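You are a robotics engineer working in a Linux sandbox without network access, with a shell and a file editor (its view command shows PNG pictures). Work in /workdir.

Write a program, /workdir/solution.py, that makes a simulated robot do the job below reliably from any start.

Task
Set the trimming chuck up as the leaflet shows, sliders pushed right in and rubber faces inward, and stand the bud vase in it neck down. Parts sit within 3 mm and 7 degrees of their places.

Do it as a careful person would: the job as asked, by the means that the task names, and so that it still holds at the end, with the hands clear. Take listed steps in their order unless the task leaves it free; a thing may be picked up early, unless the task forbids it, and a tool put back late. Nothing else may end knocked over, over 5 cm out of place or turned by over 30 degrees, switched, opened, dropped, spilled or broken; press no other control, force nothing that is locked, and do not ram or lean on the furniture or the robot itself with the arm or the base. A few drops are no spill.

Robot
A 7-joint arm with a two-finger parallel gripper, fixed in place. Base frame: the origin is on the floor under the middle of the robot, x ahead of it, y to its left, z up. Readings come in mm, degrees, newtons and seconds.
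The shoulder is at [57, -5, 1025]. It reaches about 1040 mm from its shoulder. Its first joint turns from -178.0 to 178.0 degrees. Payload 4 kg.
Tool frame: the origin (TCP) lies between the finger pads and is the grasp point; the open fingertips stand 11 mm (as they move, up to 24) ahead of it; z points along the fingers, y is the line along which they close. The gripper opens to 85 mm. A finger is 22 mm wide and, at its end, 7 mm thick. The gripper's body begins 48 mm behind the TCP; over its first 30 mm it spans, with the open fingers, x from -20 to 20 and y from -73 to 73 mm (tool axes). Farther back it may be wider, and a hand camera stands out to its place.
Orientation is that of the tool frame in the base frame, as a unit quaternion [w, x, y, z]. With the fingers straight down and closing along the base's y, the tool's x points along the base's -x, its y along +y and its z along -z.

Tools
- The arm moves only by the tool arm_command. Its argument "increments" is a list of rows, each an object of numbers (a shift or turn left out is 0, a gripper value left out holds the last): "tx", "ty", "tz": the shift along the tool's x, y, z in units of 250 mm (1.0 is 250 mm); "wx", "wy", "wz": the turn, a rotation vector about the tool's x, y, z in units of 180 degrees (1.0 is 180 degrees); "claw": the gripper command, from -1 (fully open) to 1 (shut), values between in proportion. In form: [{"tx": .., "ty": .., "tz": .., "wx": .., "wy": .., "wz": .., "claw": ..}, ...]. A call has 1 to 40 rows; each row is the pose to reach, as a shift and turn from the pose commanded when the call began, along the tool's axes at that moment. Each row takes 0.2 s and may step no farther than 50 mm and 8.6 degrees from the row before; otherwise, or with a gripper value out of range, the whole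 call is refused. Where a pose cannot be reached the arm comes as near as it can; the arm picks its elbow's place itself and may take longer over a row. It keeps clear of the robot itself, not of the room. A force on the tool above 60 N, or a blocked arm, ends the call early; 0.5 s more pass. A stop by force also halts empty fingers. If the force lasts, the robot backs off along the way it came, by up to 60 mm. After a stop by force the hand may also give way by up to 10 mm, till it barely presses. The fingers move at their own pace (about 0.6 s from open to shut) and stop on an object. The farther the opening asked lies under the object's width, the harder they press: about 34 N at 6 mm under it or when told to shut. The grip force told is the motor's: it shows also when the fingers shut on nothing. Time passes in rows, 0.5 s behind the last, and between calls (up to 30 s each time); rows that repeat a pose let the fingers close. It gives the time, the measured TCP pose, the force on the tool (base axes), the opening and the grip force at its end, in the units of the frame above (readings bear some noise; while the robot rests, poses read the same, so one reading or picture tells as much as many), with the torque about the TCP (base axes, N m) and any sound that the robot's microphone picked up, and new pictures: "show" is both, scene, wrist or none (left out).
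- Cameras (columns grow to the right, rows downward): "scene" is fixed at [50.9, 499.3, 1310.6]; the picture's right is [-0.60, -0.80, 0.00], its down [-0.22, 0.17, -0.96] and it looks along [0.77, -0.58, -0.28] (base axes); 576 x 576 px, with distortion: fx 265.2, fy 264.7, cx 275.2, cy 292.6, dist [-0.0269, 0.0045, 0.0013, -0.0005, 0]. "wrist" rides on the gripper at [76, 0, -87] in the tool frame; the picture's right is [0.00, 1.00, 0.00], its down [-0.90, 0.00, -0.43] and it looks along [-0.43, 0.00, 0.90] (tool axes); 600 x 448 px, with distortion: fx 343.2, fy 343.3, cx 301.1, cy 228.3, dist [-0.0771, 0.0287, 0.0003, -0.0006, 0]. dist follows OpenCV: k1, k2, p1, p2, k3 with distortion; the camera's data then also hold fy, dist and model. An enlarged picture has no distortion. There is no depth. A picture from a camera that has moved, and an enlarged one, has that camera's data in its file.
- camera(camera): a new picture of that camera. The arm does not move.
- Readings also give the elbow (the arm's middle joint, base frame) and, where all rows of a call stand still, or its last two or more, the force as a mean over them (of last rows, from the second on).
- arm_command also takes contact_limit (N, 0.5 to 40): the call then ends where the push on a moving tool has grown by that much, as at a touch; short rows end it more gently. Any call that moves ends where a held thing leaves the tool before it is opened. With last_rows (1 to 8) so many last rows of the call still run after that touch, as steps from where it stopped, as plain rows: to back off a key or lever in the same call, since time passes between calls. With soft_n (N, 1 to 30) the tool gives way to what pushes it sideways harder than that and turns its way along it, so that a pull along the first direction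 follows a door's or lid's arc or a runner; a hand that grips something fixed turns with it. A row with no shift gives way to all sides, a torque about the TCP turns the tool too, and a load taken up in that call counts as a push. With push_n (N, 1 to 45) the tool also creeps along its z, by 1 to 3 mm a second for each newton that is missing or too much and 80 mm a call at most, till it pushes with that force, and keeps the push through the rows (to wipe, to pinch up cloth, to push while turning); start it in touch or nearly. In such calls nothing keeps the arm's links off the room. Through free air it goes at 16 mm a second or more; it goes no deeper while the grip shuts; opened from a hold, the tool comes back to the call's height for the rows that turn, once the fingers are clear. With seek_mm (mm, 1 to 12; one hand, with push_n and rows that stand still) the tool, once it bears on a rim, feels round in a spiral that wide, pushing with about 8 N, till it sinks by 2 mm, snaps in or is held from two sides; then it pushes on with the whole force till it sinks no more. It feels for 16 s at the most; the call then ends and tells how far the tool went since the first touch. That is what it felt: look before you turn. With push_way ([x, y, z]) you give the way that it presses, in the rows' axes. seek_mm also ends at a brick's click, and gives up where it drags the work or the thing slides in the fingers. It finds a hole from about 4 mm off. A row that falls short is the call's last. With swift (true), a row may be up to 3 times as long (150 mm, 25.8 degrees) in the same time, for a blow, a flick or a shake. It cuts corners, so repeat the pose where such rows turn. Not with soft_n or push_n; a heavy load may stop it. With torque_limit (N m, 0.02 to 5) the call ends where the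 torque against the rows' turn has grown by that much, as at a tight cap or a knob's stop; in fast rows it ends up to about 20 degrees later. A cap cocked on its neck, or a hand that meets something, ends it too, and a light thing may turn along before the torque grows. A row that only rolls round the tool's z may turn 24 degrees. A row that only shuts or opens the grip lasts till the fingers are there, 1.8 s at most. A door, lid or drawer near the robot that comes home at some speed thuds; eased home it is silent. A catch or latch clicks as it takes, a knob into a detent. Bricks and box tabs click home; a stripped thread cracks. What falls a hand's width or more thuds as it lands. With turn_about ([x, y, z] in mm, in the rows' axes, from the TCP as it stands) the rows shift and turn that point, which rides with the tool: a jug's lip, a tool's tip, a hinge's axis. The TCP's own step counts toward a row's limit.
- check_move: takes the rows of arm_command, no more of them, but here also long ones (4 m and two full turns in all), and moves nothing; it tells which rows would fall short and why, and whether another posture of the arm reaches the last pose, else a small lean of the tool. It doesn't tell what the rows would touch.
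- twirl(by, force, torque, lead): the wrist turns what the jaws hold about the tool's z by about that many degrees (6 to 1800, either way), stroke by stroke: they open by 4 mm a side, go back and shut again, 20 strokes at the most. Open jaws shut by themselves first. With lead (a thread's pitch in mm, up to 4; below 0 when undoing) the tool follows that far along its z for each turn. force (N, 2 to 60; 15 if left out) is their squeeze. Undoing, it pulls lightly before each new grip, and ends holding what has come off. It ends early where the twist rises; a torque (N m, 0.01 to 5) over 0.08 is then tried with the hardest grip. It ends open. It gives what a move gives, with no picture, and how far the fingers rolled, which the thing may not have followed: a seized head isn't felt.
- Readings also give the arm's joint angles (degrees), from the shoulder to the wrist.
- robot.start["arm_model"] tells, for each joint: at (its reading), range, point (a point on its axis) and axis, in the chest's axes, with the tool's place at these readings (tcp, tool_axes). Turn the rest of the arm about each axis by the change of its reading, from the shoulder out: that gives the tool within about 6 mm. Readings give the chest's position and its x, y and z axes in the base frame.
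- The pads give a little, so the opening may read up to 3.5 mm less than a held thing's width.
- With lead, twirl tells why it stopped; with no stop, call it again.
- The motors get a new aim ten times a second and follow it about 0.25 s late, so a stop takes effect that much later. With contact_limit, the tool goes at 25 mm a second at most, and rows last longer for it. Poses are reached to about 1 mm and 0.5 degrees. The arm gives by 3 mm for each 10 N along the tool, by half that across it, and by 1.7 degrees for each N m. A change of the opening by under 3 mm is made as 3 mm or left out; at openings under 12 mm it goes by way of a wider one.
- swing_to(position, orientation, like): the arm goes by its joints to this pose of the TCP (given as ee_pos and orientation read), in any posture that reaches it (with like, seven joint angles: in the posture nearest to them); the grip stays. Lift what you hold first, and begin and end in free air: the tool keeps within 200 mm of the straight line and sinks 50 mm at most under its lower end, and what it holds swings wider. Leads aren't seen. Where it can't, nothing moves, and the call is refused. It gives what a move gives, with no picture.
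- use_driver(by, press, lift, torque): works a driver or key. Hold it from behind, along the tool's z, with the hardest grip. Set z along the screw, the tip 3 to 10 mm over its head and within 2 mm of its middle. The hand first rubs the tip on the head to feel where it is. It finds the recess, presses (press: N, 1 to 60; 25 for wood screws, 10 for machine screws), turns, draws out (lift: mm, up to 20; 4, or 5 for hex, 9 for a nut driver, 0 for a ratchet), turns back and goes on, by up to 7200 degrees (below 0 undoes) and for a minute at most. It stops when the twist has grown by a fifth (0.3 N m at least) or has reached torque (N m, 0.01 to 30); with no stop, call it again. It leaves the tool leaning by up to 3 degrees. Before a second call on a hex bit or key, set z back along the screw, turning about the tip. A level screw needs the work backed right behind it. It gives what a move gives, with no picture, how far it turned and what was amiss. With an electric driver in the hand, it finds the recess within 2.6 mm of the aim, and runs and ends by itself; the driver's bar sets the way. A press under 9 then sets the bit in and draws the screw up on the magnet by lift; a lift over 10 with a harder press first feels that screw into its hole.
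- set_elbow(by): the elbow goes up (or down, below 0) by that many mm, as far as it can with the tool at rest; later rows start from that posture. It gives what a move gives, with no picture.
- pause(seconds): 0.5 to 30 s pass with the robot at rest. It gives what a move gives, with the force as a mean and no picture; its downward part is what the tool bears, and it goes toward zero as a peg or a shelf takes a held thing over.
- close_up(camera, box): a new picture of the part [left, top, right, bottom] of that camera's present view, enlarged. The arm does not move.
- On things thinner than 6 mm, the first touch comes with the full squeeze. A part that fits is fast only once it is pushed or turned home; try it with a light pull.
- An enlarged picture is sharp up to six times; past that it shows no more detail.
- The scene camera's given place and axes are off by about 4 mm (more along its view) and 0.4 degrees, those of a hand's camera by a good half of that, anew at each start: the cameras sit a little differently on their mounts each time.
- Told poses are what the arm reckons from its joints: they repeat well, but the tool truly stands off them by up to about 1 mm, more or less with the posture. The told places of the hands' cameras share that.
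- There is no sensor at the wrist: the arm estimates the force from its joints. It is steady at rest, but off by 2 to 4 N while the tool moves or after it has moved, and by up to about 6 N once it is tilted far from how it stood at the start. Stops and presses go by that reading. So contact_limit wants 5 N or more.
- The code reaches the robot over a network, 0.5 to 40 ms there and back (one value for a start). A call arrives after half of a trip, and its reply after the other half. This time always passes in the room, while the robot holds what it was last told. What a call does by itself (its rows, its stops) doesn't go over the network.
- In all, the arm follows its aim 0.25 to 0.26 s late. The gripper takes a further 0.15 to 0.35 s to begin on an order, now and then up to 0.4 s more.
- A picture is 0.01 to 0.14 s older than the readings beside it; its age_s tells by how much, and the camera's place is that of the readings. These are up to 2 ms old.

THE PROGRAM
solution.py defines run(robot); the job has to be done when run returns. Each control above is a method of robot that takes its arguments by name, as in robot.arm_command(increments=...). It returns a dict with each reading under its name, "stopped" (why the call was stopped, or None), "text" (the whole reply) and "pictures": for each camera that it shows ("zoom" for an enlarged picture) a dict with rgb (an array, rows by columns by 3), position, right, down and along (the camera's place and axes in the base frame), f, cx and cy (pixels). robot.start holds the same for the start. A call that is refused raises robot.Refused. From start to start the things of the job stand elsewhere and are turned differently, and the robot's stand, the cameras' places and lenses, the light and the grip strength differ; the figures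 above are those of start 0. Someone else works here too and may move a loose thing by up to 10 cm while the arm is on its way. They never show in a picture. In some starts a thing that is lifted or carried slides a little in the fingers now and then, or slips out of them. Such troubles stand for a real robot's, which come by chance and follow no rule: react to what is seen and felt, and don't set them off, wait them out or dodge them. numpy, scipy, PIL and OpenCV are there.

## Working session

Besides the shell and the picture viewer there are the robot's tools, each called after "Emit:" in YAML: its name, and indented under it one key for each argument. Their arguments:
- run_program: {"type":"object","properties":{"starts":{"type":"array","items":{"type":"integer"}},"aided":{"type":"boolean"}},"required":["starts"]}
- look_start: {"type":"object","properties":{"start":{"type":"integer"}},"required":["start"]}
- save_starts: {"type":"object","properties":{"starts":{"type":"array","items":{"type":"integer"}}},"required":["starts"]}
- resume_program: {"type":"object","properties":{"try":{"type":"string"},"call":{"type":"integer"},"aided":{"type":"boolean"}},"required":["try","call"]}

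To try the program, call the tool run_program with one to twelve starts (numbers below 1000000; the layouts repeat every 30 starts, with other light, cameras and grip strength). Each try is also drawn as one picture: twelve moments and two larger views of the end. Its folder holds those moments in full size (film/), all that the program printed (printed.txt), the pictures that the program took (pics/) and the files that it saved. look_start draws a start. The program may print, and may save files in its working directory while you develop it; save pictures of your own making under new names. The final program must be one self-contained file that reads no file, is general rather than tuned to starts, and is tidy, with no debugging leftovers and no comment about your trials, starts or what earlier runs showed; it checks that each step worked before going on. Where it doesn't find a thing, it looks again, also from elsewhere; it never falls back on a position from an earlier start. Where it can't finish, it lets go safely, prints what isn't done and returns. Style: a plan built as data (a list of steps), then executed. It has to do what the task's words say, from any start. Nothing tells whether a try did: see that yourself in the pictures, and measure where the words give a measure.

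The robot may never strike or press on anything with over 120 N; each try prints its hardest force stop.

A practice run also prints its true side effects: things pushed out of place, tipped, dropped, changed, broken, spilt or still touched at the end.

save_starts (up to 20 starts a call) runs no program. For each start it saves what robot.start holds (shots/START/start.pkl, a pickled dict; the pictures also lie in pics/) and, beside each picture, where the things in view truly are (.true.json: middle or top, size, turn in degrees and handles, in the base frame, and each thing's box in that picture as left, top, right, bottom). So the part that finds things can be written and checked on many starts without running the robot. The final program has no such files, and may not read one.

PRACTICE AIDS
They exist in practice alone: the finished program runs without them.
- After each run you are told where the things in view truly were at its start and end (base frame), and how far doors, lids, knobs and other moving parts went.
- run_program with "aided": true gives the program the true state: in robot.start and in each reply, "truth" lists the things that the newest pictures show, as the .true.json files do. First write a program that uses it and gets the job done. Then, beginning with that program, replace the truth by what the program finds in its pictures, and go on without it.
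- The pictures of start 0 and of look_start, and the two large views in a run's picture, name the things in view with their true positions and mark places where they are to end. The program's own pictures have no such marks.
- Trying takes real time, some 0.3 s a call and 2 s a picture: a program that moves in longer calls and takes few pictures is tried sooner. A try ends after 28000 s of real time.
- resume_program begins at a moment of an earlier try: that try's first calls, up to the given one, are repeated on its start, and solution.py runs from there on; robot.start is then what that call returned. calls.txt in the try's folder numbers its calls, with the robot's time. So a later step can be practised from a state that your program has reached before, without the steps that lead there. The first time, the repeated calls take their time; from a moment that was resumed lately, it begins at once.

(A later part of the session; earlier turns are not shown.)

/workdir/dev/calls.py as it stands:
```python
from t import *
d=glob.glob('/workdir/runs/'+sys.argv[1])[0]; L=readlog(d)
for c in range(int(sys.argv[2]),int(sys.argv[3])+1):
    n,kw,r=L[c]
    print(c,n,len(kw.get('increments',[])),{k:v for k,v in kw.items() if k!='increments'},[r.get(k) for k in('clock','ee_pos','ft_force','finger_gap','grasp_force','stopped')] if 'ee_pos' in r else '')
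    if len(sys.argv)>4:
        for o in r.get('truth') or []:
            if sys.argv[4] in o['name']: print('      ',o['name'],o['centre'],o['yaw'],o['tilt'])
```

Emit:
run_program:
  starts: [142,144,145,146,147,148,149,150,151,152,153,154]
  aided: true

```text
start 142: the program ran to its end; ended at 470 s after 323 calls; force stops 0; side effects: none; picture: runs/036_start142/film.png
truly, at the start (base frame, mm): chuck plate middle [596.0, 154.0, 753.0], turned -87.0 degrees; chuck slider middle [444.0, 337.0, 758.0], turned -19.0 degrees; square rod middle [452.0, -24.0, 781.0], turned -79.0 degrees; chuck jaw middle [674.0, 401.0, 754.0], turned 11.0 degrees; chuck slider middle [538.0, 322.0, 758.0], turned -17.0 degrees; square rod middle [459.0, -59.0, 781.0], turned -79.0 degrees; chuck jaw middle [550.0, 415.0, 754.0], turned -72.0 degrees; chuck slider middle [685.0, 310.0, 758.0], turned -21.0 degrees; square rod middle [466.0, -94.0, 781.0], turned -79.0 degrees; chuck jaw middle [729.0, 375.0, 754.0], turned -67.0 degrees; upturned bud vase middle [559.0, -96.0, 793.0], turned 115.0 degrees
truly, at the end (base frame, mm): chuck plate middle [596.0, 154.0, 753.0], turned -88.0 degrees; chuck slider middle [627.0, 106.0, 770.0], turned -58.0 degrees; square rod middle [627.0, 107.0, 803.0], turned -58.0 degrees; chuck jaw middle [548.0, 152.0, 836.0], turned -177.0 degrees; chuck slider middle [622.0, 204.0, 770.0], turned 62.0 degrees; square rod middle [540.0, 152.0, 803.0], turned 3.0 degrees; chuck jaw middle [618.0, 196.0, 836.0], turned 62.0 degrees; chuck slider middle [540.0, 152.0, 770.0], turned 3.0 degrees; chuck jaw middle [621.0, 115.0, 836.0], turned -58.0 degrees; upturned bud vase middle [595.0, 154.0, 820.0], turned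 118.0 degrees; bisque collar middle [645.0, -40.0, 755.0], turned -90.0 degrees; leaflet middle [880.0, 139.0, 873.0], turned -90.0 degrees; rod block middle [459.0, -59.0, 752.0], turned -79.0 degrees
Trouble: stopped in row 2: the held thing left the tool; the commanded pose is now the measured one.
Trouble: stopped in row 2: the held thing left the tool; the commanded pose is now the measured one.
Done: the chuck is set up and the vase stands in it.

start 144: the program ran to its end; ended at 416 s after 317 calls; force stops 0; side effects: none; picture: runs/036_start144/film.png
truly, at the start (base frame, mm): chuck plate middle [620.0, 66.0, 753.0], turned -99.0 degrees; chuck slider middle [445.0, 290.0, 758.0], turned -114.0 degrees; square rod middle [559.0, -105.0, 781.0], turned -85.0 degrees; chuck jaw middle [521.0, 240.0, 754.0], turned 108.0 degrees; chuck slider middle [581.0, 277.0, 758.0], turned 8.0 degrees; square rod middle [562.0, -141.0, 781.0], turned -85.0 degrees; chuck jaw middle [440.0, 105.0, 754.0], turned 13.0 degrees; chuck slider middle [694.0, 272.0, 758.0], turned 55.0 degrees; square rod middle [565.0, -177.0, 781.0], turned -85.0 degrees; chuck jaw middle [770.0, 235.0, 754.0], turned 136.0 degrees; upturned bud vase middle [714.0, -148.0, 793.0], turned 103.0 degrees
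truly, at the end (base frame, mm): chuck plate middle [620.0, 66.0, 753.0], turned -99.0 degrees; chuck slider middle [565.0, 75.0, 770.0], turned 171.0 degrees; chuck jaw middle [650.0, 101.0, 835.0], turned 51.0 degrees; chuck slider middle [657.0, 110.0, 770.0], turned 51.0 degrees; square rod middle [565.0, 75.0, 803.0], turned -99.0 degrees; chuck jaw middle [573.0, 74.0, 836.0], turned 171.0 degrees; chuck slider middle [641.0, 14.0, 770.0], turned -69.0 degrees; chuck jaw middle [638.0, 21.0, 836.0], turned -69.0 degrees; upturned bud vase middle [620.0, 65.0, 820.0], turned 104.0 degrees; leaflet middle [879.0, -25.0, 873.0], turned -89.0 degrees; bisque collar middle [645.0, -140.0, 755.0], turned -90.0 degrees; rod block middle [563.0, -141.0, 752.0], turned -85.0 degrees
Trouble: stopped in row 2: the held thing left the tool; the commanded pose is now the measured one.
Trouble: stopped in row 2: the held thing left the tool; the commanded pose is now the measured one.
Done: the chuck is set up and the vase stands in it.

start 145: the program ran to its end; ended at 291 s after 226 calls; force stops 0; side effects: none; picture: runs/036_start145/film.png
truly, at the start (base frame, mm): chuck plate middle [547.0, 106.0, 753.0], turned -91.0 degrees; chuck slider middle [429.0, 275.0, 758.0], turned 165.0 degrees; square rod middle [460.0, -57.0, 781.0], turned -59.0 degrees; chuck jaw middle [377.0, 345.0, 754.0], turned -36.0 degrees; chuck slider middle [536.0, 260.0, 758.0], turned 12.0 degrees; square rod middle [479.0, -87.0, 781.0], turned -59.0 degrees; chuck jaw middle [603.0, 263.0, 754.0], turned 145.0 degrees; chuck slider middle [559.0, 337.0, 758.0], turned -95.0 degrees; square rod middle [498.0, -118.0, 781.0], turned -59.0 degrees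; chuck jaw middle [675.0, 312.0, 754.0], turned 79.0 degrees; upturned bud vase middle [633.0, -166.0, 793.0], turned -95.0 degrees
truly, at the end (base frame, mm): chuck plate middle [547.0, 106.0, 753.0], turned -91.0 degrees; chuck slider middle [491.0, 106.0, 770.0], turned 179.0 degrees; chuck jaw middle [571.0, 146.0, 836.0], turned 59.0 degrees; chuck slider middle [574.0, 55.0, 770.0], turned -61.0 degrees; square rod middle [491.0, 107.0, 803.0], turned -1.0 degrees; chuck jaw middle [500.0, 106.0, 836.0], turned 179.0 degrees; chuck slider middle [576.0, 154.0, 770.0], turned -121.0 degrees; square rod middle [576.0, 153.0, 803.0], turned -31.0 degrees; chuck jaw middle [568.0, 64.0, 835.0], turned -61.0 degrees; upturned bud vase middle [547.0, 105.0, 820.0], turned -78.0 degrees; bisque collar middle [595.0, -90.0, 755.0], turned -90.0 degrees; leaflet middle [825.0, 105.0, 873.0], turned -92.0 degrees; rod block middle [478.0, -88.0, 752.0], turned -59.0 degrees
Done: the chuck is set up and the vase stands in it.

start 146: the program ran to its end; ended at 310 s after 245 calls; force stops 0; side effects: none; picture: runs/036_start146/film.png
truly, at the start (base frame, mm): chuck plate middle [664.0, 154.0, 753.0], turned -92.0 degrees; chuck slider middle [488.0, 423.0, 758.0], turned 1.0 degrees; square rod middle [572.0, -22.0, 781.0], turned -93.0 degrees; chuck jaw middle [483.0, 80.0, 754.0], turned 124.0 degrees; chuck slider middle [722.0, 378.0, 758.0], turned 76.0 degrees; square rod middle [570.0, -57.0, 781.0], turned -93.0 degrees; chuck jaw middle [600.0, 344.0, 754.0], turned 67.0 degrees; chuck slider middle [671.0, 320.0, 758.0], turned 48.0 degrees; square rod middle [569.0, -93.0, 781.0], turned -93.0 degrees; chuck jaw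 middle [609.0, 406.0, 754.0], turned 94.0 degrees; upturned bud vase middle [779.0, -48.0, 793.0], turned 33.0 degrees; red thumb nut middle [610.0, -315.0, 876.0], turned -90.0 degrees; brush bridge middle [610.0, -400.0, 853.0], turned -90.0 degrees; new screen middle [610.0, -400.0, 827.0], turned -90.0 degrees; red thumb nut middle [610.0, -485.0, 876.0], turned -90.0 degrees; rod block middle [570.0, -57.0, 752.0], turned -93.0 degrees
truly, at the end (base frame, mm): chuck plate middle [664.0, 154.0, 753.0], turned -92.0 degrees; chuck slider middle [694.0, 202.0, 770.0], turned 58.0 degrees; chuck jaw middle [616.0, 156.0, 836.0], turned 178.0 degrees; chuck slider middle [691.0, 105.0, 770.0], turned -62.0 degrees; square rod middle [607.0, 156.0, 803.0], turned -2.0 degrees; chuck jaw middle [689.0, 194.0, 836.0], turned 58.0 degrees; chuck slider middle [608.0, 156.0, 770.0], turned -2.0 degrees; square rod middle [694.0, 201.0, 803.0], turned -32.0 degrees; chuck jaw middle [687.0, 113.0, 836.0], turned -62.0 degrees; upturned bud vase middle [663.0, 154.0, 820.0], turned 93.0 degrees; bisque collar middle [695.0, -40.0, 755.0], turned -90.0 degrees; leaflet middle [937.0, 138.0, 873.0], turned -90.0 degrees; rod block middle [571.0, -58.0, 752.0], turned -92.0 degrees
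Done: the chuck is set up and the vase stands in it.

start 147: the program ran to its end; ended at 399 s after 276 calls; force stops 0; side effects: none; picture: runs/036_start147/film.png
truly, at the start (base frame, mm): chuck plate middle [732.0, 107.0, 753.0], turned -91.0 degrees; chuck slider middle [554.0, 171.0, 758.0], turned -50.0 degrees; square rod middle [532.0, -4.0, 781.0], turned -84.0 degrees; chuck jaw middle [561.0, 284.0, 754.0], turned -179.0 degrees; chuck slider middle [634.0, 264.0, 758.0], turned -71.0 degrees; square rod middle [535.0, -40.0, 781.0], turned -84.0 degrees; chuck jaw middle [627.0, 366.0, 754.0], turned 128.0 degrees; chuck slider middle [698.0, 312.0, 758.0], turned 11.0 degrees; square rod middle [539.0, -76.0, 781.0], turned -84.0 degrees; chuck jaw middle [760.0, 353.0, 754.0], turned -29.0 degrees; upturned bud vase middle [755.0, -88.0, 793.0], turned 24.0 degrees; rod block middle [535.0, -40.0, 752.0], turned -84.0 degrees; bisque collar middle [705.0, -115.0, 755.0], turned -65.0 degrees
truly, at the end (base frame, mm): chuck plate middle [732.0, 107.0, 753.0], turned -91.0 degrees; chuck slider middle [761.0, 155.0, 770.0], turned 59.0 degrees; chuck jaw middle [684.0, 108.0, 836.0], turned 179.0 degrees; chuck slider middle [676.0, 108.0, 770.0], turned 179.0 degrees; square rod middle [676.0, 108.0, 803.0], turned -1.0 degrees; chuck jaw middle [757.0, 147.0, 836.0], turned 59.0 degrees; chuck slider middle [760.0, 58.0, 770.0], turned -61.0 degrees; square rod middle [761.0, 154.0, 803.0], turned -31.0 degrees; chuck jaw middle [755.0, 66.0, 836.0], turned -61.0 degrees; upturned bud vase middle [731.0, 107.0, 820.0], turned 19.0 degrees; leaflet middle [975.0, 31.0, 873.0], turned -87.0 degrees; bisque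 collar middle [705.0, -115.0, 755.0], turned -65.0 degrees; rod block middle [535.0, -40.0, 752.0], turned -84.0 degrees
Trouble: the fingers missed the vase.
Done: the chuck is set up and the vase stands in it.

start 148: the program ran to its end; ended at 419 s after 281 calls; force stops 0; side effects: none; picture: runs/036_start148/film.png
truly, at the start (base frame, mm): chuck plate middle [670.0, 155.0, 753.0], turned -90.0 degrees; chuck slider middle [577.0, 384.0, 758.0], turned -154.0 degrees; square rod middle [519.0, -16.0, 781.0], turned -56.0 degrees; chuck jaw middle [856.0, 410.0, 754.0], turned -132.0 degrees; chuck slider middle [514.0, 265.0, 758.0], turned -143.0 degrees; square rod middle [539.0, -46.0, 781.0], turned -56.0 degrees; chuck jaw middle [667.0, 329.0, 754.0], turned 57.0 degrees; chuck slider middle [645.0, 402.0, 758.0], turned 149.0 degrees; square rod middle [559.0, -76.0, 781.0], turned -56.0 degrees; chuck jaw middle [600.0, 309.0, 754.0], turned 29.0 degrees; upturned bud vase middle [778.0, -39.0, 793.0], turned 27.0 degrees; rod block middle [539.0, -46.0, 752.0], turned -56.0 degrees; bisque collar middle [695.0, -40.0, 755.0], turned -90.0 degrees
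truly, at the end (base frame, mm): chuck plate middle [670.0, 155.0, 753.0], turned -90.0 degrees; chuck slider middle [614.0, 156.0, 770.0], turned -180.0 degrees; square rod middle [699.0, 106.0, 803.0], turned -60.0 degrees; chuck jaw middle [695.0, 114.0, 836.0], turned -60.0 degrees; chuck slider middle [698.0, 204.0, 770.0], turned -120.0 degrees; square rod middle [614.0, 155.0, 803.0], turned 0.0 degrees; chuck jaw middle [622.0, 156.0, 836.0], turned 180.0 degrees; chuck slider middle [699.0, 105.0, 770.0], turned 120.0 degrees; chuck jaw middle [693.0, 195.0, 836.0], turned 60.0 degrees; upturned bud vase middle [669.0, 154.0, 820.0], turned 84.0 degrees; leaflet middle [933.0, 140.0, 873.0], turned -89.0 degrees; bisque collar middle [695.0, -40.0, 755.0], turned -90.0 degrees; rod block middle [539.0, -46.0, 752.0], turned -56.0 degrees
Trouble: the jaw does not lie as it was seen.
Done: the chuck is set up and the vase stands in it.

start 149: the program ran to its end; ended at 312 s after 232 calls; force stops 0; side effects: none; picture: runs/036_start149/film.png
truly, at the start (base frame, mm): chuck plate middle [513.0, 239.0, 753.0], turned -42.0 degrees; chuck slider middle [313.0, 354.0, 758.0], turned -135.0 degrees; square rod middle [532.0, 8.0, 781.0], turned -28.0 degrees; chuck jaw middle [237.0, 322.0, 754.0], turned -75.0 degrees; chuck slider middle [443.0, 464.0, 758.0], turned 17.0 degrees; square rod middle [564.0, -9.0, 781.0], turned -28.0 degrees; chuck jaw middle [374.0, 493.0, 754.0], turned 19.0 degrees; chuck slider middle [376.0, 377.0, 758.0], turned -143.0 degrees; square rod middle [596.0, -26.0, 781.0], turned -28.0 degrees; chuck jaw middle [545.0, 523.0, 754.0], turned 178.0 degrees; upturned bud vase middle [711.0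, 149.0, 793.0], turned -90.0 degrees
truly, at the end (base frame, mm): chuck plate middle [513.0, 239.0, 753.0], turned -42.0 degrees; chuck slider middle [496.0, 293.0, 770.0], turned -73.0 degrees; square rod middle [476.0, 198.0, 803.0], turned -42.0 degrees; chuck jaw middle [499.0, 284.0, 836.0], turned 107.0 degrees; chuck slider middle [475.0, 198.0, 770.0], turned 48.0 degrees; chuck jaw middle [559.0, 229.0, 836.0], turned -12.0 degrees; chuck slider middle [567.0, 227.0, 770.0], turned 168.0 degrees; square rod middle [568.0, 227.0, 803.0], turned -12.0 degrees; chuck jaw middle [482.0, 205.0, 836.0], turned -132.0 degrees; upturned bud vase middle [514.0, 239.0, 820.0], turned -144.0 degrees; bisque collar middle [668.0, 118.0, 755.0], turned -19.0 degrees; leaflet middle [769.0, 384.0, 873.0], turned -50.0 degrees; rod block middle [563.0, -9.0, 752.0], turned -28.0 degrees
Done: the chuck is set up and the vase stands in it.

start 150: the program ran to its end; ended at 310 s after 230 calls; force stops 0; side effects: none; picture: runs/036_start150/film.png
truly, at the start (base frame, mm): chuck plate middle [720.0, 105.0, 753.0], turned -90.0 degrees; chuck slider middle [648.0, 336.0, 758.0], turned 144.0 degrees; square rod middle [578.0, -98.0, 781.0], turned -80.0 degrees; chuck jaw middle [571.0, 280.0, 754.0], turned 166.0 degrees; chuck slider middle [627.0, 279.0, 758.0], turned -1.0 degrees; square rod middle [585.0, -133.0, 781.0], turned -80.0 degrees; chuck jaw middle [727.0, 342.0, 754.0], turned 91.0 degrees; chuck slider middle [800.0, 269.0, 758.0], turned 52.0 degrees; square rod middle [591.0, -169.0, 781.0], turned -80.0 degrees; chuck jaw middle [556.0, 94.0, 754.0], turned -78.0 degrees; upturned bud vase middle [731.0,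 -119.0, 793.0], turned -54.0 degrees; rod block middle [585.0, -133.0, 752.0], turned -80.0 degrees; bisque collar middle [696.0, -73.0, 755.0], turned -85.0 degrees
truly, at the end (base frame, mm): chuck plate middle [720.0, 105.0, 753.0], turned -90.0 degrees; chuck slider middle [749.0, 154.0, 770.0], turned -120.0 degrees; chuck jaw middle [673.0, 105.0, 836.0], turned -180.0 degrees; chuck slider middle [664.0, 105.0, 770.0], turned 0.0 degrees; square rod middle [664.0, 105.0, 803.0], turned 0.0 degrees; chuck jaw middle [744.0, 64.0, 836.0], turned -60.0 degrees; chuck slider middle [748.0, 57.0, 770.0], turned -60.0 degrees; square rod middle [749.0, 153.0, 803.0], turned -30.0 degrees; chuck jaw middle [744.0, 146.0, 836.0], turned 60.0 degrees; upturned bud vase middle [720.0, 105.0, 820.0], turned -29.0 degrees; bisque collar middle [696.0, -73.0, 755.0], turned -85.0 degrees; leaflet middle [971.0, 56.0, 873.0], turned -87.0 degrees; rod block middle [584.0, -134.0, 752.0], turned -80.0 degrees
Done: the chuck is set up and the vase stands in it.

start 151: the program ran to its end; ended at 345 s after 248 calls; force stops 0; side effects: none; picture: runs/036_start151/film.png
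truly, at the start (base frame, mm): chuck plate middle [534.0, 78.0, 753.0], turned -87.0 degrees; chuck slider middle [489.0, 317.0, 758.0], turned -157.0 degrees; square rod middle [493.0, -149.0, 781.0], turned -118.0 degrees; chuck jaw middle [421.0, 285.0, 754.0], turned -131.0 degrees; chuck slider middle [620.0, 257.0, 758.0], turned -144.0 degrees; square rod middle [476.0, -181.0, 781.0], turned -118.0 degrees; chuck jaw middle [547.0, 267.0, 754.0], turned 105.0 degrees; chuck slider middle [680.0, 236.0, 758.0], turned 175.0 degrees; square rod middle [459.0, -212.0, 781.0], turned -118.0 degrees; chuck jaw middle [720.0, 322.0, 754.0], turned -56.0 degrees; upturned bud vase middle [675.0, -153.0, 793.0], turned 56.0 degrees; bisque collar middle [595.0, -140.0, 755.0], turned -90.0 degrees; rod block middle [476.0, -181.0, 752.0], turned -118.0 degrees; torn screen middle [600.0, -320.0, 760.0], turned -90.0 degrees; red thumb nut middle [510.0, -415.0, 876.0], turned -90.0 degrees; leaflet middle [825.0, 55.0, 873.0], turned -90.0 degrees
truly, at the end (base frame, mm): chuck plate middle [534.0, 78.0, 753.0], turned -87.0 degrees; chuck slider middle [478.0, 75.0, 770.0], turned -177.0 degrees; chuck jaw middle [488.0, 76.0, 836.0], turned -177.0 degrees; chuck slider middle [560.0, 128.0, 770.0], turned -117.0 degrees; square rod middle [479.0, 76.0, 803.0], turned -87.0 degrees; chuck jaw middle [556.0, 119.0, 836.0], turned 63.0 degrees; chuck slider middle [565.0, 31.0, 770.0], turned -57.0 degrees; square rod middle [559.0, 128.0, 803.0], turned -117.0 degrees; chuck jaw middle [561.0, 38.0, 836.0], turned -57.0 degrees; upturned bud vase middle [535.0, 77.0, 820.0], turned 50.0 degrees; leaflet middle [825.0, 55.0, 873.0], turned -90.0 degrees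; bisque collar middle [595.0, -140.0, 755.0], turned -90.0 degrees; rod block middle [476.0, -181.0, 752.0], turned -119.0 degrees
Done: the chuck is set up and the vase stands in it.

start 152: the program ran to its end; ended at 364 s after 275 calls; force stops 0; side effects: none; picture: runs/036_start152/film.png
truly, at the start (base frame, mm): chuck plate middle [676.0, 156.0, 753.0], turned -89.0 degrees; chuck slider middle [700.0, 417.0, 758.0], turned 10.0 degrees; square rod middle [520.0, -10.0, 781.0], turned -119.0 degrees; chuck jaw middle [601.0, 376.0, 754.0], turned 163.0 degrees; chuck slider middle [666.0, 309.0, 758.0], turned -93.0 degrees; square rod middle [503.0, -42.0, 781.0], turned -119.0 degrees; chuck jaw middle [477.0, 415.0, 754.0], turned -173.0 degrees; chuck slider middle [782.0, 389.0, 758.0], turned 28.0 degrees; square rod middle [485.0, -73.0, 781.0], turned -119.0 degrees; chuck jaw middle [747.0, 331.0, 754.0], turned -32.0 degrees; upturned bud vase middle [699.0, -70.0, 793.0], turned 68.0 degrees; red thumb nut middle [610.0, -315.0, 876.0], turned -90.0 degrees; rod block middle [503.0, -42.0, 752.0], turned -119.0 degrees; bisque collar middle [643.0, -53.0, 755.0], turned -65.0 degrees; brush bridge middle [610.0, -400.0, 853.0], turned -90.0 degrees; torn screen middle [700.0, -220.0, 760.0], turned -90.0 degrees
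truly, at the end (base frame, mm): chuck plate middle [676.0, 156.0, 753.0], turned -89.0 degrees; chuck slider middle [620.0, 156.0, 770.0], turned 1.0 degrees; chuck jaw middle [699.0, 197.0, 836.0], turned 61.0 degrees; chuck slider middle [703.0, 206.0, 770.0], turned -119.0 degrees; square rod middle [620.0, 156.0, 803.0], turned -89.0 degrees; chuck jaw middle [628.0, 156.0, 836.0], turned -179.0 degrees; chuck slider middle [706.0, 109.0, 770.0], turned -59.0 degrees; square rod middle [703.0, 205.0, 803.0], turned -119.0 degrees; chuck jaw middle [702.0, 117.0, 836.0], turned -59.0 degrees; upturned bud vase middle [675.0, 155.0, 820.0], turned 73.0 degrees; leaflet middle [928.0, 164.0, 873.0], turned -89.0 degrees; bisque collar middle [643.0, -53.0, 755.0], turned -65.0 degrees; rod block middle [502.0, -42.0, 752.0], turned -119.0 degrees
Trouble: stopped in row 7: the held thing left the tool; the commanded pose is now the measured one.
Done: the chuck is set up and the vase stands in it.

start 153: the program ran to its end; ended at 315 s after 234 calls; force stops 0; side effects: none; picture: runs/036_start153/film.png
truly, at the start (base frame, mm): chuck plate middle [620.0, 155.0, 753.0], turned -90.0 degrees; chuck slider middle [572.0, 392.0, 758.0], turned -143.0 degrees; square rod middle [487.0, -37.0, 781.0], turned -103.0 degrees; chuck jaw middle [429.0, 232.0, 754.0], turned 18.0 degrees; chuck slider middle [548.0, 319.0, 758.0], turned 55.0 degrees; square rod middle [479.0, -72.0, 781.0], turned -103.0 degrees; chuck jaw middle [479.0, 360.0, 754.0], turned -127.0 degrees; chuck slider middle [638.0, 326.0, 758.0], turned 32.0 degrees; square rod middle [471.0, -107.0, 781.0], turned -103.0 degrees; chuck jaw middle [719.0, 350.0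, 754.0], turned 35.0 degrees; upturned bud vase middle [769.0, -79.0, 793.0], turned -8.0 degrees; rod block middle [479.0, -72.0, 752.0], turned -103.0 degrees; leaflet middle [860.0, 216.0, 873.0], turned -91.0 degrees; bisque collar middle [645.0, -40.0, 755.0], turned -90.0 degrees
truly, at the end (base frame, mm): chuck plate middle [620.0, 155.0, 753.0], turned -90.0 degrees; chuck slider middle [649.0, 107.0, 770.0], turned 120.0 degrees; chuck jaw middle [644.0, 195.0, 836.0], turned 60.0 degrees; chuck slider middle [649.0, 204.0, 770.0], turned 60.0 degrees; square rod middle [564.0, 155.0, 803.0], turned -90.0 degrees; chuck jaw middle [573.0, 156.0, 836.0], turned -180.0 degrees; chuck slider middle [564.0, 155.0, 770.0], turned 0.0 degrees; chuck jaw middle [644.0, 115.0, 836.0], turned -60.0 degrees; upturned bud vase middle [619.0, 155.0, 820.0], turned -15.0 degrees; leaflet middle [860.0, 216.0, 873.0], turned -91.0 degrees; bisque collar middle [645.0, -40.0, 755.0], turned -90.0 degrees; rod block middle [480.0, -72.0, 752.0], turned -104.0 degrees
Done: the chuck is set up and the vase stands in it.

start 154: the program ran to its end; ended at 338 s after 254 calls; force stops 0; side effects: none; picture: runs/036_start154/film.png
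truly, at the start (base frame, mm): chuck plate middle [637.0, 165.0, 753.0], turned -94.0 degrees; chuck slider middle [448.0, 389.0, 758.0], turned 65.0 degrees; square rod middle [462.0, 4.0, 781.0], turned -98.0 degrees; chuck jaw middle [418.0, 163.0, 754.0], turned -56.0 degrees; chuck slider middle [687.0, 337.0, 758.0], turned 142.0 degrees; square rod middle [457.0, -32.0, 781.0], turned -98.0 degrees; chuck jaw middle [471.0, 333.0, 754.0], turned -147.0 degrees; chuck slider middle [619.0, 372.0, 758.0], turned 156.0 degrees; square rod middle [452.0, -67.0, 781.0], turned -98.0 degrees; chuck jaw middle [551.0, 328.0, 754.0], turned -114.0 degrees; upturned bud vase middle [586.0, -32.0, 793.0], turned -145.0 degrees; rod block middle [457.0, -32.0, 752.0], turned -98.0 degrees; bisque collar middle [645.0, -40.0, 755.0], turned -90.0 degrees; red thumb nut middle [560.0, -315.0, 876.0], turned -90.0 degrees; torn screen middle [650.0, -220.0, 760.0], turned -90.0 degrees; brush bridge middle [560.0, -400.0, 853.0], turned -90.0 degrees
truly, at the end (base frame, mm): chuck plate middle [637.0, 165.0, 753.0], turned -94.0 degrees; chuck slider middle [581.0, 169.0, 770.0], turned -4.0 degrees; square rod middle [668.0, 211.0, 803.0], turned -124.0 degrees; chuck jaw middle [662.0, 204.0, 836.0], turned 56.0 degrees; chuck slider middle [661.0, 114.0, 770.0], turned 115.0 degrees; square rod middle [581.0, 169.0, 803.0], turned -94.0 degrees; chuck jaw middle [590.0, 168.0, 836.0], turned 176.0 degrees; chuck slider middle [669.0, 212.0, 770.0], turned -124.0 degrees; chuck jaw middle [657.0, 123.0, 836.0], turned -65.0 degrees; upturned bud vase middle [636.0, 165.0, 820.0], turned -141.0 degrees; leaflet middle [879.0, 176.0, 873.0], turned -89.0 degrees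; bisque collar middle [645.0, -40.0, 755.0], turned -90.0 degrees; rod block middle [457.0, -32.0, 752.0], turned -98.0 degrees
Trouble: the jaw does not lie as it was seen.
Done: the chuck is set up and the vase stands in it.
```

```bash
cd /workdir; export OMP_NUM_THREADS=1 OPENBLAS_NUM_THREADS=1; python3 dev/ev.py 036; for s in 142 144 147 152; do echo == $s; grep -n -B6 -A3 TROUBLE runs/036_start$s/trace.txt | cut -c1-200; done
```

```text
036_start142 324 s1.4/0 s0.7/0 s0.2/0 r1.4/2 r0.6/0 r0.2/0 j1.8/5 j0.7/4 j0.4/3 v1.0/0 | troubles 2
036_start144 318 s1.0/0 s1.8/0 s0.4/0 r1.2/0 r0.9/3 r0.4/0 j0.8/4 j2.6/6 j0.7/4 v1.0/0 | troubles 2
036_start145 227 s2.0/0 s0.3/0 s1.0/0 r1.6/2 r1.0/1 r0.2/1 j2.6/6 j1.4/4 j1.3/4 v1.0/0 | troubles 0
036_start146 246 s0.9/0 s0.6/0 s0.2/0 r0.9/0 r0.6/1 r1.1/1 j1.5/4 j0.9/4 j0.4/4 v1.0/0 | troubles 0
036_start147 277 s0.9/0 s0.3/0 s0.2/0 r0.3/2 r1.0/1 r0.2/0 j1.0/5 j1.2/5 j0.3/4 v1.0/0 | troubles 1
036_start148 282 s1.8/0 s0.5/0 s1.0/0 r1.1/1 r0.5/1 r0.2/0 j1.2/5 j1.9/5 j1.0/4 v1.4/0 | troubles 1
036_start149 233 s0.9/0 s0.8/0 s0.8/0 r0.5/0 r1.3/1 r0.8/1 j1.0/4 j1.1/5 j2.0/5 v1.0/0 | troubles 0
036_start150 231 s0.5/0 s1.1/0 s0.2/0 r0.5/0 r1.1/1 r0.2/0 j0.6/4 j0.6/4 j1.0/4 v0.0/0 | troubles 0
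036_start151 249 s0.5/0 s0.6/0 s0.2/0 r0.5/0 r0.5/1 r1.3/1 j0.9/4 j1.8/5 j2.0/5 v1.4/0 | troubles 0
036_start152 276 s1.5/0 s1.1/0 s1.0/0 r1.5/1 r0.3/2 r1.0/0 j2.5/4 j1.0/5 j0.9/3 v1.4/0 | troubles 1
036_start153 235 s1.1/0 s1.1/0 s0.2/0 r1.8/1 r1.1/1 r0.2/1 j1.6/4 j1.6/5 j1.4/4 v1.0/0 | troubles 0
036_start154 255 s0.9/0 s0.9/0 s0.3/0 r0.7/2 r0.6/2 r0.3/1 j1.6/5 j2.0/5 j1.0/4 v1.0/0 | troubles 1
== 142
2- 27 survey 738.60 plate-true[0.8 -0.7 -0.9] t0/0 block-true[-0.1 -1.0 -1.4] t0/0 rod-true[-0.2 -0.7 -1.4] t0/0 rod-true[-0.1 -1.0 -1.4] t0/0 rod-true[-0.1 -1.3 -1.4] t0/0 slider-true[0.5 -0.0 -1.4] 
3- 27 STEP push slider 1 right in
4- 27 choose [443.9 336.9 756.6] cost 0.00 0.00 width 20 lean 0.00 None
5- 30 look 0.90 slider-true[-0.1 -0.9 -1.2] t0/0
6- 33 gripped 20.10 [-0.3 -0.2 0.1]
7- 34 ref 0.87 [0.5 0.2 0.0] 0.01 slider-true[-0.7 -0.2 -1.1] t0/0
8: 35 TROUBLE stopped in row 2: the held thing left the tool; the commanded pose is now the measured one
9- 60 rods [10.0 10.0 9.9]
10- 60 fallen slider [485.0 337.5 752.6] 0.60 slider-true[1.3 -2.0 0.6] t0/90 0.75 slider-true[-0.2 0.4 -1.4] t90/90 0.54 slider-true[-0.7 -1.2 -4.7] t81/90 0.58 slider-true[-0.7 -2.4 0.6] t0/90 0.76 
11- 60 fallen slider [485.0 330.0 792.6] 0.58 slider-true[1.3 0.0 0.6] t0/90 0.75 slider-true[-0.2 0.4 -1.4] t90/90 0.55 slider-true[-1.3 -1.2 -4.7] t81/90 0.58 slider-true[-0.7 -2.4 0.6] t0/90 0.76 s
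--
26- 85 confirm 0 0.85 [0.3 0.1 0.1] [0.0 -0.0 0.3] slider-true[-0.0 -0.7 -1.8] t0/0
27- 85 STEP push slider 2 right in
28- 85 choose [684.9 311.3 756.6] cost 0.34 0.00 width 20 lean 0.00 None
29- 88 look 0.93 slider-true[0.2 -0.0 -1.1] t0/0
30- 91 gripped 20.10 [0.0 -0.7 -0.5]
31- 92 ref 0.87 [-0.1 0.4 0.0] 0.01 slider-true[-0.1 -0.0 -1.1] t0/0
32: 93 TROUBLE stopped in row 2: the held thing left the tool; the commanded pose is now the measured one
33-115 inspect rod 0 0.39 [0.9 -0.1 -0.3] [-0.1 1.3 0.7]
34-115 inspect slider 0 0.84 [0.4 0.1 0.7] [0.1 0.0 0.5]
35-117 rods [10.0 10.0 9.7]
== 144
75-171 confirm 0 0.86 [-1.7 -0.5 -0.1] [0.2 -4.7 0.4] jaw-true[-0.6 1.0 0.4] t5/6
76-171 STEP put a jaw on rod 2, rubber face inward
77-171 choose [440.0 105.4 753.6] cost 0.08 2.13 width 22 lean 0.00 None
78-174 look 0.89 jaw-true[-1.5 -0.2 -0.2] t0/0
79-177 gripped 22.00 [0.4 0.3 0.0]
80-178 ref 0.83 [-0.1 0.9 0.0] -0.01 jaw-true[-1.3 -1.0 -0.2] t0/0
81:179 TROUBLE stopped in row 2: the held thing left the tool; the commanded pose is now the measured one
82-202 inspect jaw 0 0.82 [-1.7 -0.3 -0.3] [-0.3 -5.8 0.2]
83-202 inspect rod 0 0.66 [-0.7 0.2 -0.0] [-0.2 -0.6 -0.4]
84-202 inspect rod 1 0.66 [-0.4 -0.5 -0.1] [0.1 -0.5 -2.3]
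--
99-219 confirm 1 0.90 [-2.2 -1.4 0.0] [0.5 -4.0 0.8] jaw-true[1.0 1.7 -0.9] t4/5
100-219 STEP put a jaw on rod 3, rubber face inward
101-219 choose [772.2 235.7 753.6] cost 1.31 1.48 width 22 lean 15.00 None
102-223 look 0.93 jaw-true[2.1 0.2 -0.3] t0/0
103-226 gripped 22.00 [-0.8 0.4 -0.1]
104-227 ref 0.95 [0.2 0.6 0.0] 0.00 jaw-true[1.6 0.3 -0.3] t0/0
105:228 TROUBLE stopped in row 2: the held thing left the tool; the commanded pose is now the measured one
106-251 inspect jaw 0 0.81 [-1.6 -0.3 0.2] [-0.5 -5.6 0.8]
107-251 inspect jaw 1 0.81 [-2.1 -0.4 0.4] [-0.0 -4.8 -0.2]
108-251 inspect rod 0 0.69 [-0.4 -0.2 -0.0] [0.1 -0.3 -0.1]
== 147
94-203 plate 0.85 [-0.4 -1.5 -0.7] 0.88
95-203 confirm 2 0.93 [-2.8 0.4 -0.0] [-0.1 -5.0 0.1] jaw-true[-0.1 0.7 -1.1] t5/6
96-203 STEP stand the vase neck down between the jaws
97-203 choose [755.1 -86.3 791.4] cost 0.73 0.37 width 56 lean 15.00 None
98-207 look 0.98 vase-true[-1.2 0.3 -1.6] t0/0
99-210 gripped 0.00 [-0.3 -0.5 -0.4]
100:210 TROUBLE the fingers missed the vase
101-233 inspect jaw 0 0.87 [-1.7 -0.7 0.4] [-0.7 -4.3 0.0]
102-233 inspect jaw 1 0.86 [-2.0 -0.4 0.4] [1.0 -4.5 0.1]
103-233 inspect jaw 2 0.86 [-2.7 -0.3 0.4] [0.6 -5.2 0.2]
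== 152
13- 45 confirm 0 0.88 [0.1 -0.3 0.1] [0.0 -0.0 0.0] slider-true[-0.7 -0.1 -0.7] t0/0
14- 45 STEP push slider 2 right in
15- 45 choose [701.4 418.2 758.0] cost 0.73 0.78 width 20 lean 15.00 None
16- 48 look 0.85 slider-true[0.7 -0.2 0.2] t0/0
17- 51 gripped 20.00 [0.3 -0.8 -0.5]
18- 52 ref 0.63 [-0.4 -0.2 -0.0] -0.01 slider-true[0.3 0.1 0.2] t0/0
19: 54 TROUBLE stopped in row 7: the held thing left the tool; the commanded pose is now the measured one
20- 77 inspect rod 0 0.42 [0.4 -0.2 -0.3] [0.2 0.3 1.2]
21- 77 inspect slider 0 0.76 [0.6 -0.2 -0.1] [0.1 -0.5 1.4]
22- 79 rods [9.7 9.6 9.8]
```

```bash
cd /workdir; export OMP_NUM_THREADS=1 OPENBLAS_NUM_THREADS=1; sed -n 95,140p runs/036_start147/trace.txt | cut -c1-260; python3 dev/calls.py runs/036_start147 204 212 2>&1 | cut -c1-300 | head -40; cat runs/036_start147/printed.txt | tail
```

```text
203 confirm 2 0.93 [-2.8 0.4 -0.0] [-0.1 -5.0 0.1] jaw-true[-0.1 0.7 -1.1] t5/6
203 STEP stand the vase neck down between the jaws
203 choose [755.1 -86.3 791.4] cost 0.73 0.37 width 56 lean 15.00 None
207 look 0.98 vase-true[-1.2 0.3 -1.6] t0/0
210 gripped 0.00 [-0.3 -0.5 -0.4]
210 TROUBLE the fingers missed the vase
233 inspect jaw 0 0.87 [-1.7 -0.7 0.4] [-0.7 -4.3 0.0]
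233 inspect jaw 1 0.86 [-2.0 -0.4 0.4] [1.0 -4.5 0.1]
233 inspect jaw 2 0.86 [-2.7 -0.3 0.4] [0.6 -5.2 0.2]
233 inspect rod 0 0.53 [-0.9 -0.9 -0.0] [0.9 -0.9 0.3]
233 inspect rod 1 0.51 [-0.2 -0.1 -0.0] [0.1 -0.1 0.9]
233 inspect rod 2 0.75 [0.1 -0.1 -0.0] [0.0 0.0 -0.0]
233 inspect slider 0 0.81 [-0.2 -0.1 -0.0] [-0.1 0.0 0.2]
233 inspect slider 1 0.83 [0.0 0.2 0.1] [-0.0 -0.1 -0.0]
233 inspect slider 2 0.82 [0.6 -0.4 -0.1] [0.0 0.2 -0.2]
233 fallen vase [730.0 -257.5 776.4] 0.53 vase-true[-106.2 -59.7 16.8] t0/90 0.54 vase-true[-98.6 -83.2 -3.6] t90/90 0.53 vase-true[-91.9 -74.0 22.6] t0/90 0.58 vase-true[-105.3 -71.9 16.4] t33/90
233 fallen vase [825.0 -180.0 744.4] 0.52 vase-true[-24.4 27.8 22.8] t0/90 0.81 vase-true[2.2 -0.2 -4.1] t90/90 0.64 vase-true[-14.7 22.4 24.9] t0/90 0.72 vase-true[-0.0 9.2 -32.3] t18/90
233 fallen vase [785.0 20.0 744.4] 0.16 vase-true[-47.8 222.3 51.1] t0/90 0.19 vase-true[-12.3 206.8 24.6] t90/90 0.18 vase-true[-66.7 228.1 47.3] t0/90 0.30 vase-true[-55.3 226.2 -16.4] t13/90
233 fallen vase [720.0 -247.5 800.4] 0.59 vase-true[-114.1 -56.2 29.0] t0/90 0.59 vase-true[-87.5 -51.0 8.2] t90/90 0.53 vase-true[-89.3 -60.1 21.0] t0/90 0.63 vase-true[-113.3 -64.6 35.8] t28/90
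233 fallen vase [807.5 -170.0 792.4] 0.50 vase-true[-31.4 27.5 26.7] t0/90 0.84 vase-true[1.3 0.7 -3.9] t90/90 0.60 vase-true[-15.3 20.8 21.9] t0/90 0.72 vase-true[-9.6 18.6 -17.1] t19/90
233 fallen vase [832.5 -260.0 864.4] 0.57 vase-true[42.7 -80.3 24.6] t0/90 0.45 vase-true[-7.6 -14.6 -6.8] t90/90 0.48 vase-true[55.6 -91.8 20.4] t0/90 0.62 vase-true[-11.0 -69.2 106.4] t25/90
233 fallen vase [872.5 -25.0 792.4] 0.53 vase-true[52.4 161.3 25.3] t0/90 0.62 vase-true[57.0 166.6 1.2] t90/90 0.58 vase-true[77.2 153.5 20.7] t0/90 0.65 vase-true[69.9 158.7 -5.4] t35/90
239 closer 3 0.87 vase-true[-0.2 1.0 -3.9] t90/90
239 survey 738.40 plate-true[-0.9 0.9 -1.1] t0/0 block@[535.0 -39.4 750.4] jaw-true[-1.6 0.4 -1.0] t4/4 jaw-true[-0.8 0.9 -1.0] t5/5 jaw-true[-0.9 0.3 0.0] t5/6 rod-true[-0.9 0.9 -1.4] t1/1 rod-true[-1.7 0.7 -1.4] t0/2 rod-true[-0.5 -0.0 -1.4] t0/3 slider-true
239 STEP stand the vase neck down between the jaws
239 choose [830.8 -191.0 764.1] cost 2.52 4.52 width 56 lean 45.00 [590.0 290.0 791.4]
242 look 0.96 vase-true[-0.9 1.0 -3.8] t90/90
245 gripped 56.00 [-0.0 -0.1 0.1]
250 choose [590.0 290.0 791.4] cost 0.72 0.67 width 56 lean 15.00 None
254 look 0.96 vase-true[-1.2 1.8 -1.7] t0/0
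257 gripped 55.00 [-0.6 0.0 -0.1]
258 ref 0.87 [-0.1 -0.5 -0.0] -0.03 vase-true[-1.1 1.8 -1.7] t0/0
261 plate 0.71 [0.1 0.3 -0.0] -0.03
262 hold 0.74 [0.1 1.1 0.9] -0.01 vase-true[-1.8 1.0 -1.5] t0/0
264 lowered True [0.3 -0.6 1.2]
267 plate 0.63 [-0.3 0.1 0.2] -0.05
267 confirm 0 0.95 [-0.5 1.0 0.1] [-0.0 0.0 0.0] vase-true[-1.2 1.4 -1.2] t0/0
276 inspect vase 0 0.88 [-0.4 0.6 0.1] [-0.4 0.1 -0.0]
276 inspect jaw 0 0.87 [-1.8 -0.6 0.6] [-0.5 -4.2 -0.4]
276 inspect jaw 1 0.85 [0.1 -0.6 0.4] [0.3 -3.9 0.2]
276 inspect jaw 2 0.90 [-1.4 -0.0 0.2] [0.9 -4.5 0.3]
276 inspect rod 0 0.43 [-0.5 -0.5 -0.0] [0.4 -0.4 0.4]
276 inspect rod 1 0.53 [-0.4 -0.1 -0.0] [0.1 -0.3 0.1]
276 inspect rod 2 0.77 [-0.1 0.0 -0.0] [-0.1 -0.1 -0.2]
276 inspect slider 0 0.81 [0.0 -0.6 0.3] [0.0 0.2 0.4]
276 inspect slider 1 0.85 [-0.1 0.2 -0.1] [-0.1 -0.1 0.6]
Traceback (most recent call last):
  File "/workdir/dev/calls.py", line 2, in <module>
    d=glob.glob('/workdir/runs/'+sys.argv[1])[0]; L=readlog(d)
      ~~~~~~~~~~~~~~~~~~~~~~~~~~~~~~~~~~~~~~~^^^
IndexError: list index out of range
Trouble: the fingers missed the vase.
Done: the chuck is set up and the vase stands in it.
```

View /workdir/runs/036_start147/film.png

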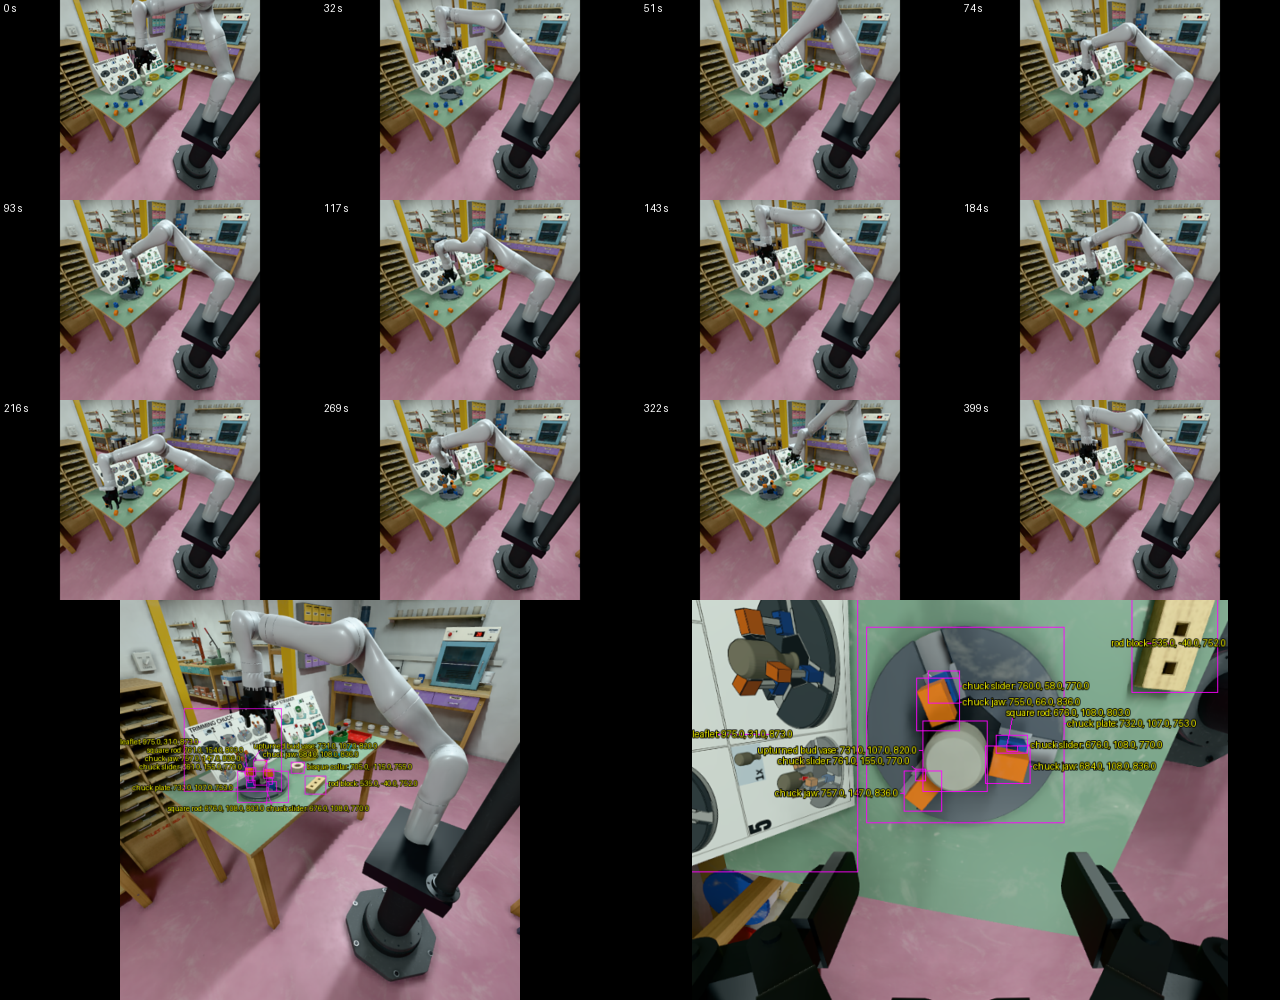

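```bash
cd /workdir; export OMP_NUM_THREADS=1 OPENBLAS_NUM_THREADS=1; cat dev/calls.py; cat dev/log.py; python3 dev/calls.py 036_start147 204 213 2>&1 | cut -c1-400 | head -40; sed -n 203,214p runs/036_start147/calls.txt | cut -c1-400
```

```text
from t import *
d=glob.glob('/workdir/runs/'+sys.argv[1])[0]; L=readlog(d)
for c in range(int(sys.argv[2]),int(sys.argv[3])+1):
    n,kw,r=L[c]
    print(c,n,len(kw.get('increments',[])),{k:v for k,v in kw.items() if k!='increments'},[r.get(k) for k in('clock','ee_pos','ft_force','finger_gap','grasp_force','stopped')] if 'ee_pos' in r else '')
    if len(sys.argv)>4:
        for o in r.get('truth') or []:
            if sys.argv[4] in o['name']: print('      ',o['name'],o['centre'],o['yaw'],o['tilt'])

# ---- development wrapper (not part of the final program)
import pickle as _pk, traceback as _tb
_TR = []
def trace(*a):
    def f(x):
        if isinstance(x, Thing):
            name = {PLATE: 'chuck plate', SLIDER: 'chuck slider', ROD: 'square rod', JAW: 'chuck jaw', BLOCK: 'rod block', VASE: 'upturned bud vase'}[x.shape]
            T = [o for o in _ROBOT.truth if o['name'] == name]
            tilt = np.degrees(np.arccos(min(1, abs(x.pose[2, 2]))))
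            if not T: return '%s@%s' % (name.split()[-1], f(x.middle))
            o = min(T, key=lambda o: norm(o['centre'] - x.middle))
            return '%s-true%s t%.0f/%.0f' % (name.split()[-1], f(x.middle - o['centre']), tilt, o['tilt'])
        if isinstance(x, np.ndarray): return '[' + ' '.join('%.1f' % v for v in x.ravel()) + ']'
        return '%.2f' % x if isinstance(x, (float, np.floating)) else str(x)
    if not _TR: _TR.append(open('trace.txt', 'w'))
    _TR[0].write('%3d ' % _ROBOT.n + ' '.join(map(f, a)) + '\n'); _TR[0].flush()
class _Log:
    n = -1
    def __init__(s, robot):
        s._r = robot; s.start = robot.start; s.Refused = robot.Refused; s.f = open('log.pkl', 'wb'); s.last = robot.start
        s._put('start', {}, robot.start)
    def _put(s, name, kw, r):
        r = dict(r); s.last = r; s.n += 1
        if r.get('truth') or not s.n: s.truth = r.get('truth') or []
        if r.get('pictures'):
            r['pictures'] = {k: {**p, 'rgb': cv2.imencode('.png', p['rgb'])[1]} for k, p in r['pictures'].items()}
        _pk.dump((name, kw, r), s.f); s.f.flush()
    def __getattr__(s, name):
        def call(**kw):
            r = getattr(s._r, name)(**kw); s._put(name, kw, r); return r
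        return call
_run = run
def run(robot):
    global _ROBOT
    if 'wrist' not in (robot.start.get('pictures') or {}): robot.start['pictures'] = robot.camera(camera='wrist')['pictures']
    _ROBOT = _Log(robot)
    _run(_ROBOT)
_vinit = View.__init__
def _vi(self, *a): _vinit(self, *a); self.call = _ROBOT.n
View.__init__ = _vi
_cf = closest_fit
def closest_fit(views, guesses, others):
    with open('cases.pkl', 'ab') as f:
        _pk.dump(([v.call for v in views], [(g.shape.name, g.pose, s) for g, s in guesses], [(o.shape.name, o.pose) for o in others],
                  views[0].camera.offset, views[0].camera.gain), f)
    return _cf(views, guesses, others)
_sv = Job.survey
def _survey(self):
    _sv(self)
    with open('states.pkl', 'ab') as f:
        _pk.dump((_ROBOT.n, self.ground.astype(np.float16) if 0 else self.ground, self.top, self.bare, self.plate.pose, self.block and self.block.pose,
                  [(t.shape.name, t.pose) for t in self.loose], {(s.name, k): p for (s, k), p in self.fitted.items()}), f)
Job.survey = _survey
204 arm_command 1 {} [267.4, [752.0, 71.0, 903.5], [1.1, 1.5, -2.2], 71.0, 0.0, None]
205 set_elbow 0 {'by': 200} [269.1, [752.1, 70.9, 903.8], [0.8, 1.2, -2.4], 71.0, 0.0, None]
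206 arm_command 20 {} [273.7, [752.2, -89.3, 903.0], [0.3, 0.5, 0.0], 71.0, 0.0, None]
207 close_up 0 {'camera': 'wrist', 'box': [145, 131, 458, 366]} 
208 arm_command 3 {} [274.9, [751.0, -91.5, 892.6], [0.6, 0.9, 0.4], 71.0, 0.0, None]
209 arm_command 2 {'contact_limit': 7} [277.3, [751.2, -92.1, 846.9], [-0.2, 1.2, -0.9], 71.0, 0.2, None]
210 arm_command 1 {} [278.8, [751.1, -91.9, 847.5], [-0.1, 1.2, -0.3], 0.0, 24.8, None]
211 arm_command 2 {} [279.7, [751.2, -91.4, 902.9], [0.1, 1.4, -0.7], 0.0, 25.4, None]
212 arm_command 1 {} [281.7, [751.1, -91.2, 902.5], [-0.5, 1.2, -0.9], 85.1, 0.2, None]
213 set_elbow 0 {'by': 200} [283.7, [751.2, -91.0, 902.5], [0.1, 0.2, -0.1], 85.1, 0.0, None]
203 265.7 s close_up
204 267.4 s arm_command
205 269.1 s set_elbow
206 273.7 s arm_command
207 273.7 s close_up
208 274.9 s arm_command
209 277.3 s arm_command
210 278.8 s arm_command
211 279.7 s arm_command
212 281.7 s arm_command
213 283.7 s set_elbow
214 287.6 s arm_command
```

```bash
cd /workdir; cat > solution.py <<'E'
import cv2
def run(robot):
    for k in range(2):
        r = robot.camera(camera='wrist')
        cv2.imwrite(f'w{k}.png', r['pictures']['wrist']['rgb'][..., ::-1])
        print([(o['name'], o['centre'], o['tilt']) for o in r['truth'] if 'vase' in o['name']])
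        robot.pause(seconds=1)
E
```

```text
(no output)
```

Emit:
resume_program:
  try: "036_start147"
  call: 208
  aided: true

```text
start 147: the program ran to its end; ended at 278 s after 4 calls; force stops 0; side effects: none; picture: runs/037_start147/film.png
truly, at the start (base frame, mm): chuck plate middle [732.0, 107.0, 753.0], turned -91.0 degrees; chuck slider middle [554.0, 171.0, 758.0], turned -50.0 degrees; square rod middle [532.0, -4.0, 781.0], turned -84.0 degrees; chuck jaw middle [561.0, 284.0, 754.0], turned -179.0 degrees; chuck slider middle [634.0, 264.0, 758.0], turned -71.0 degrees; square rod middle [535.0, -40.0, 781.0], turned -84.0 degrees; chuck jaw middle [627.0, 366.0, 754.0], turned 128.0 degrees; chuck slider middle [698.0, 312.0, 758.0], turned 11.0 degrees; square rod middle [539.0, -76.0, 781.0], turned -84.0 degrees; chuck jaw middle [760.0, 353.0, 754.0], turned -29.0 degrees; upturned bud vase middle [755.0, -88.0, 793.0], turned 24.0 degrees; rod block middle [535.0, -40.0, 752.0], turned -84.0 degrees; bisque collar middle [705.0, -115.0, 755.0], turned -65.0 degrees
truly, at the end (base frame, mm): chuck plate middle [732.0, 107.0, 753.0], turned -91.0 degrees; chuck slider middle [761.0, 155.0, 770.0], turned 59.0 degrees; square rod middle [759.0, 59.0, 803.0], turned -61.0 degrees; chuck jaw middle [686.0, 108.0, 836.0], turned 179.0 degrees; chuck slider middle [676.0, 108.0, 770.0], turned 179.0 degrees; square rod middle [677.0, 108.0, 803.0], turned -1.0 degrees; chuck jaw middle [757.0, 147.0, 836.0], turned 59.0 degrees; chuck slider middle [760.0, 58.0, 770.0], turned -61.0 degrees; square rod middle [761.0, 154.0, 803.0], turned -31.0 degrees; chuck jaw middle [754.0, 68.0, 835.0], turned -61.0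 degrees; upturned bud vase middle [831.0, -192.0, 768.0], turned 36.0 degrees; bisque collar middle [705.0, -115.0, 755.0], turned -65.0 degrees; torn screen middle [750.0, -270.0, 760.0], turned -90.0 degrees; leaflet middle [975.0, 31.0, 873.0], turned -87.0 degrees; rod block middle [535.0, -40.0, 752.0], turned -84.0 degrees; red thumb nut middle [660.0, -365.0, 876.0], turned -90.0 degrees
[('upturned bud vase', [832.0, -193.0, 767.0], 85)]
[('upturned bud vase', [831.0, -192.0, 768.0], 90)]
```

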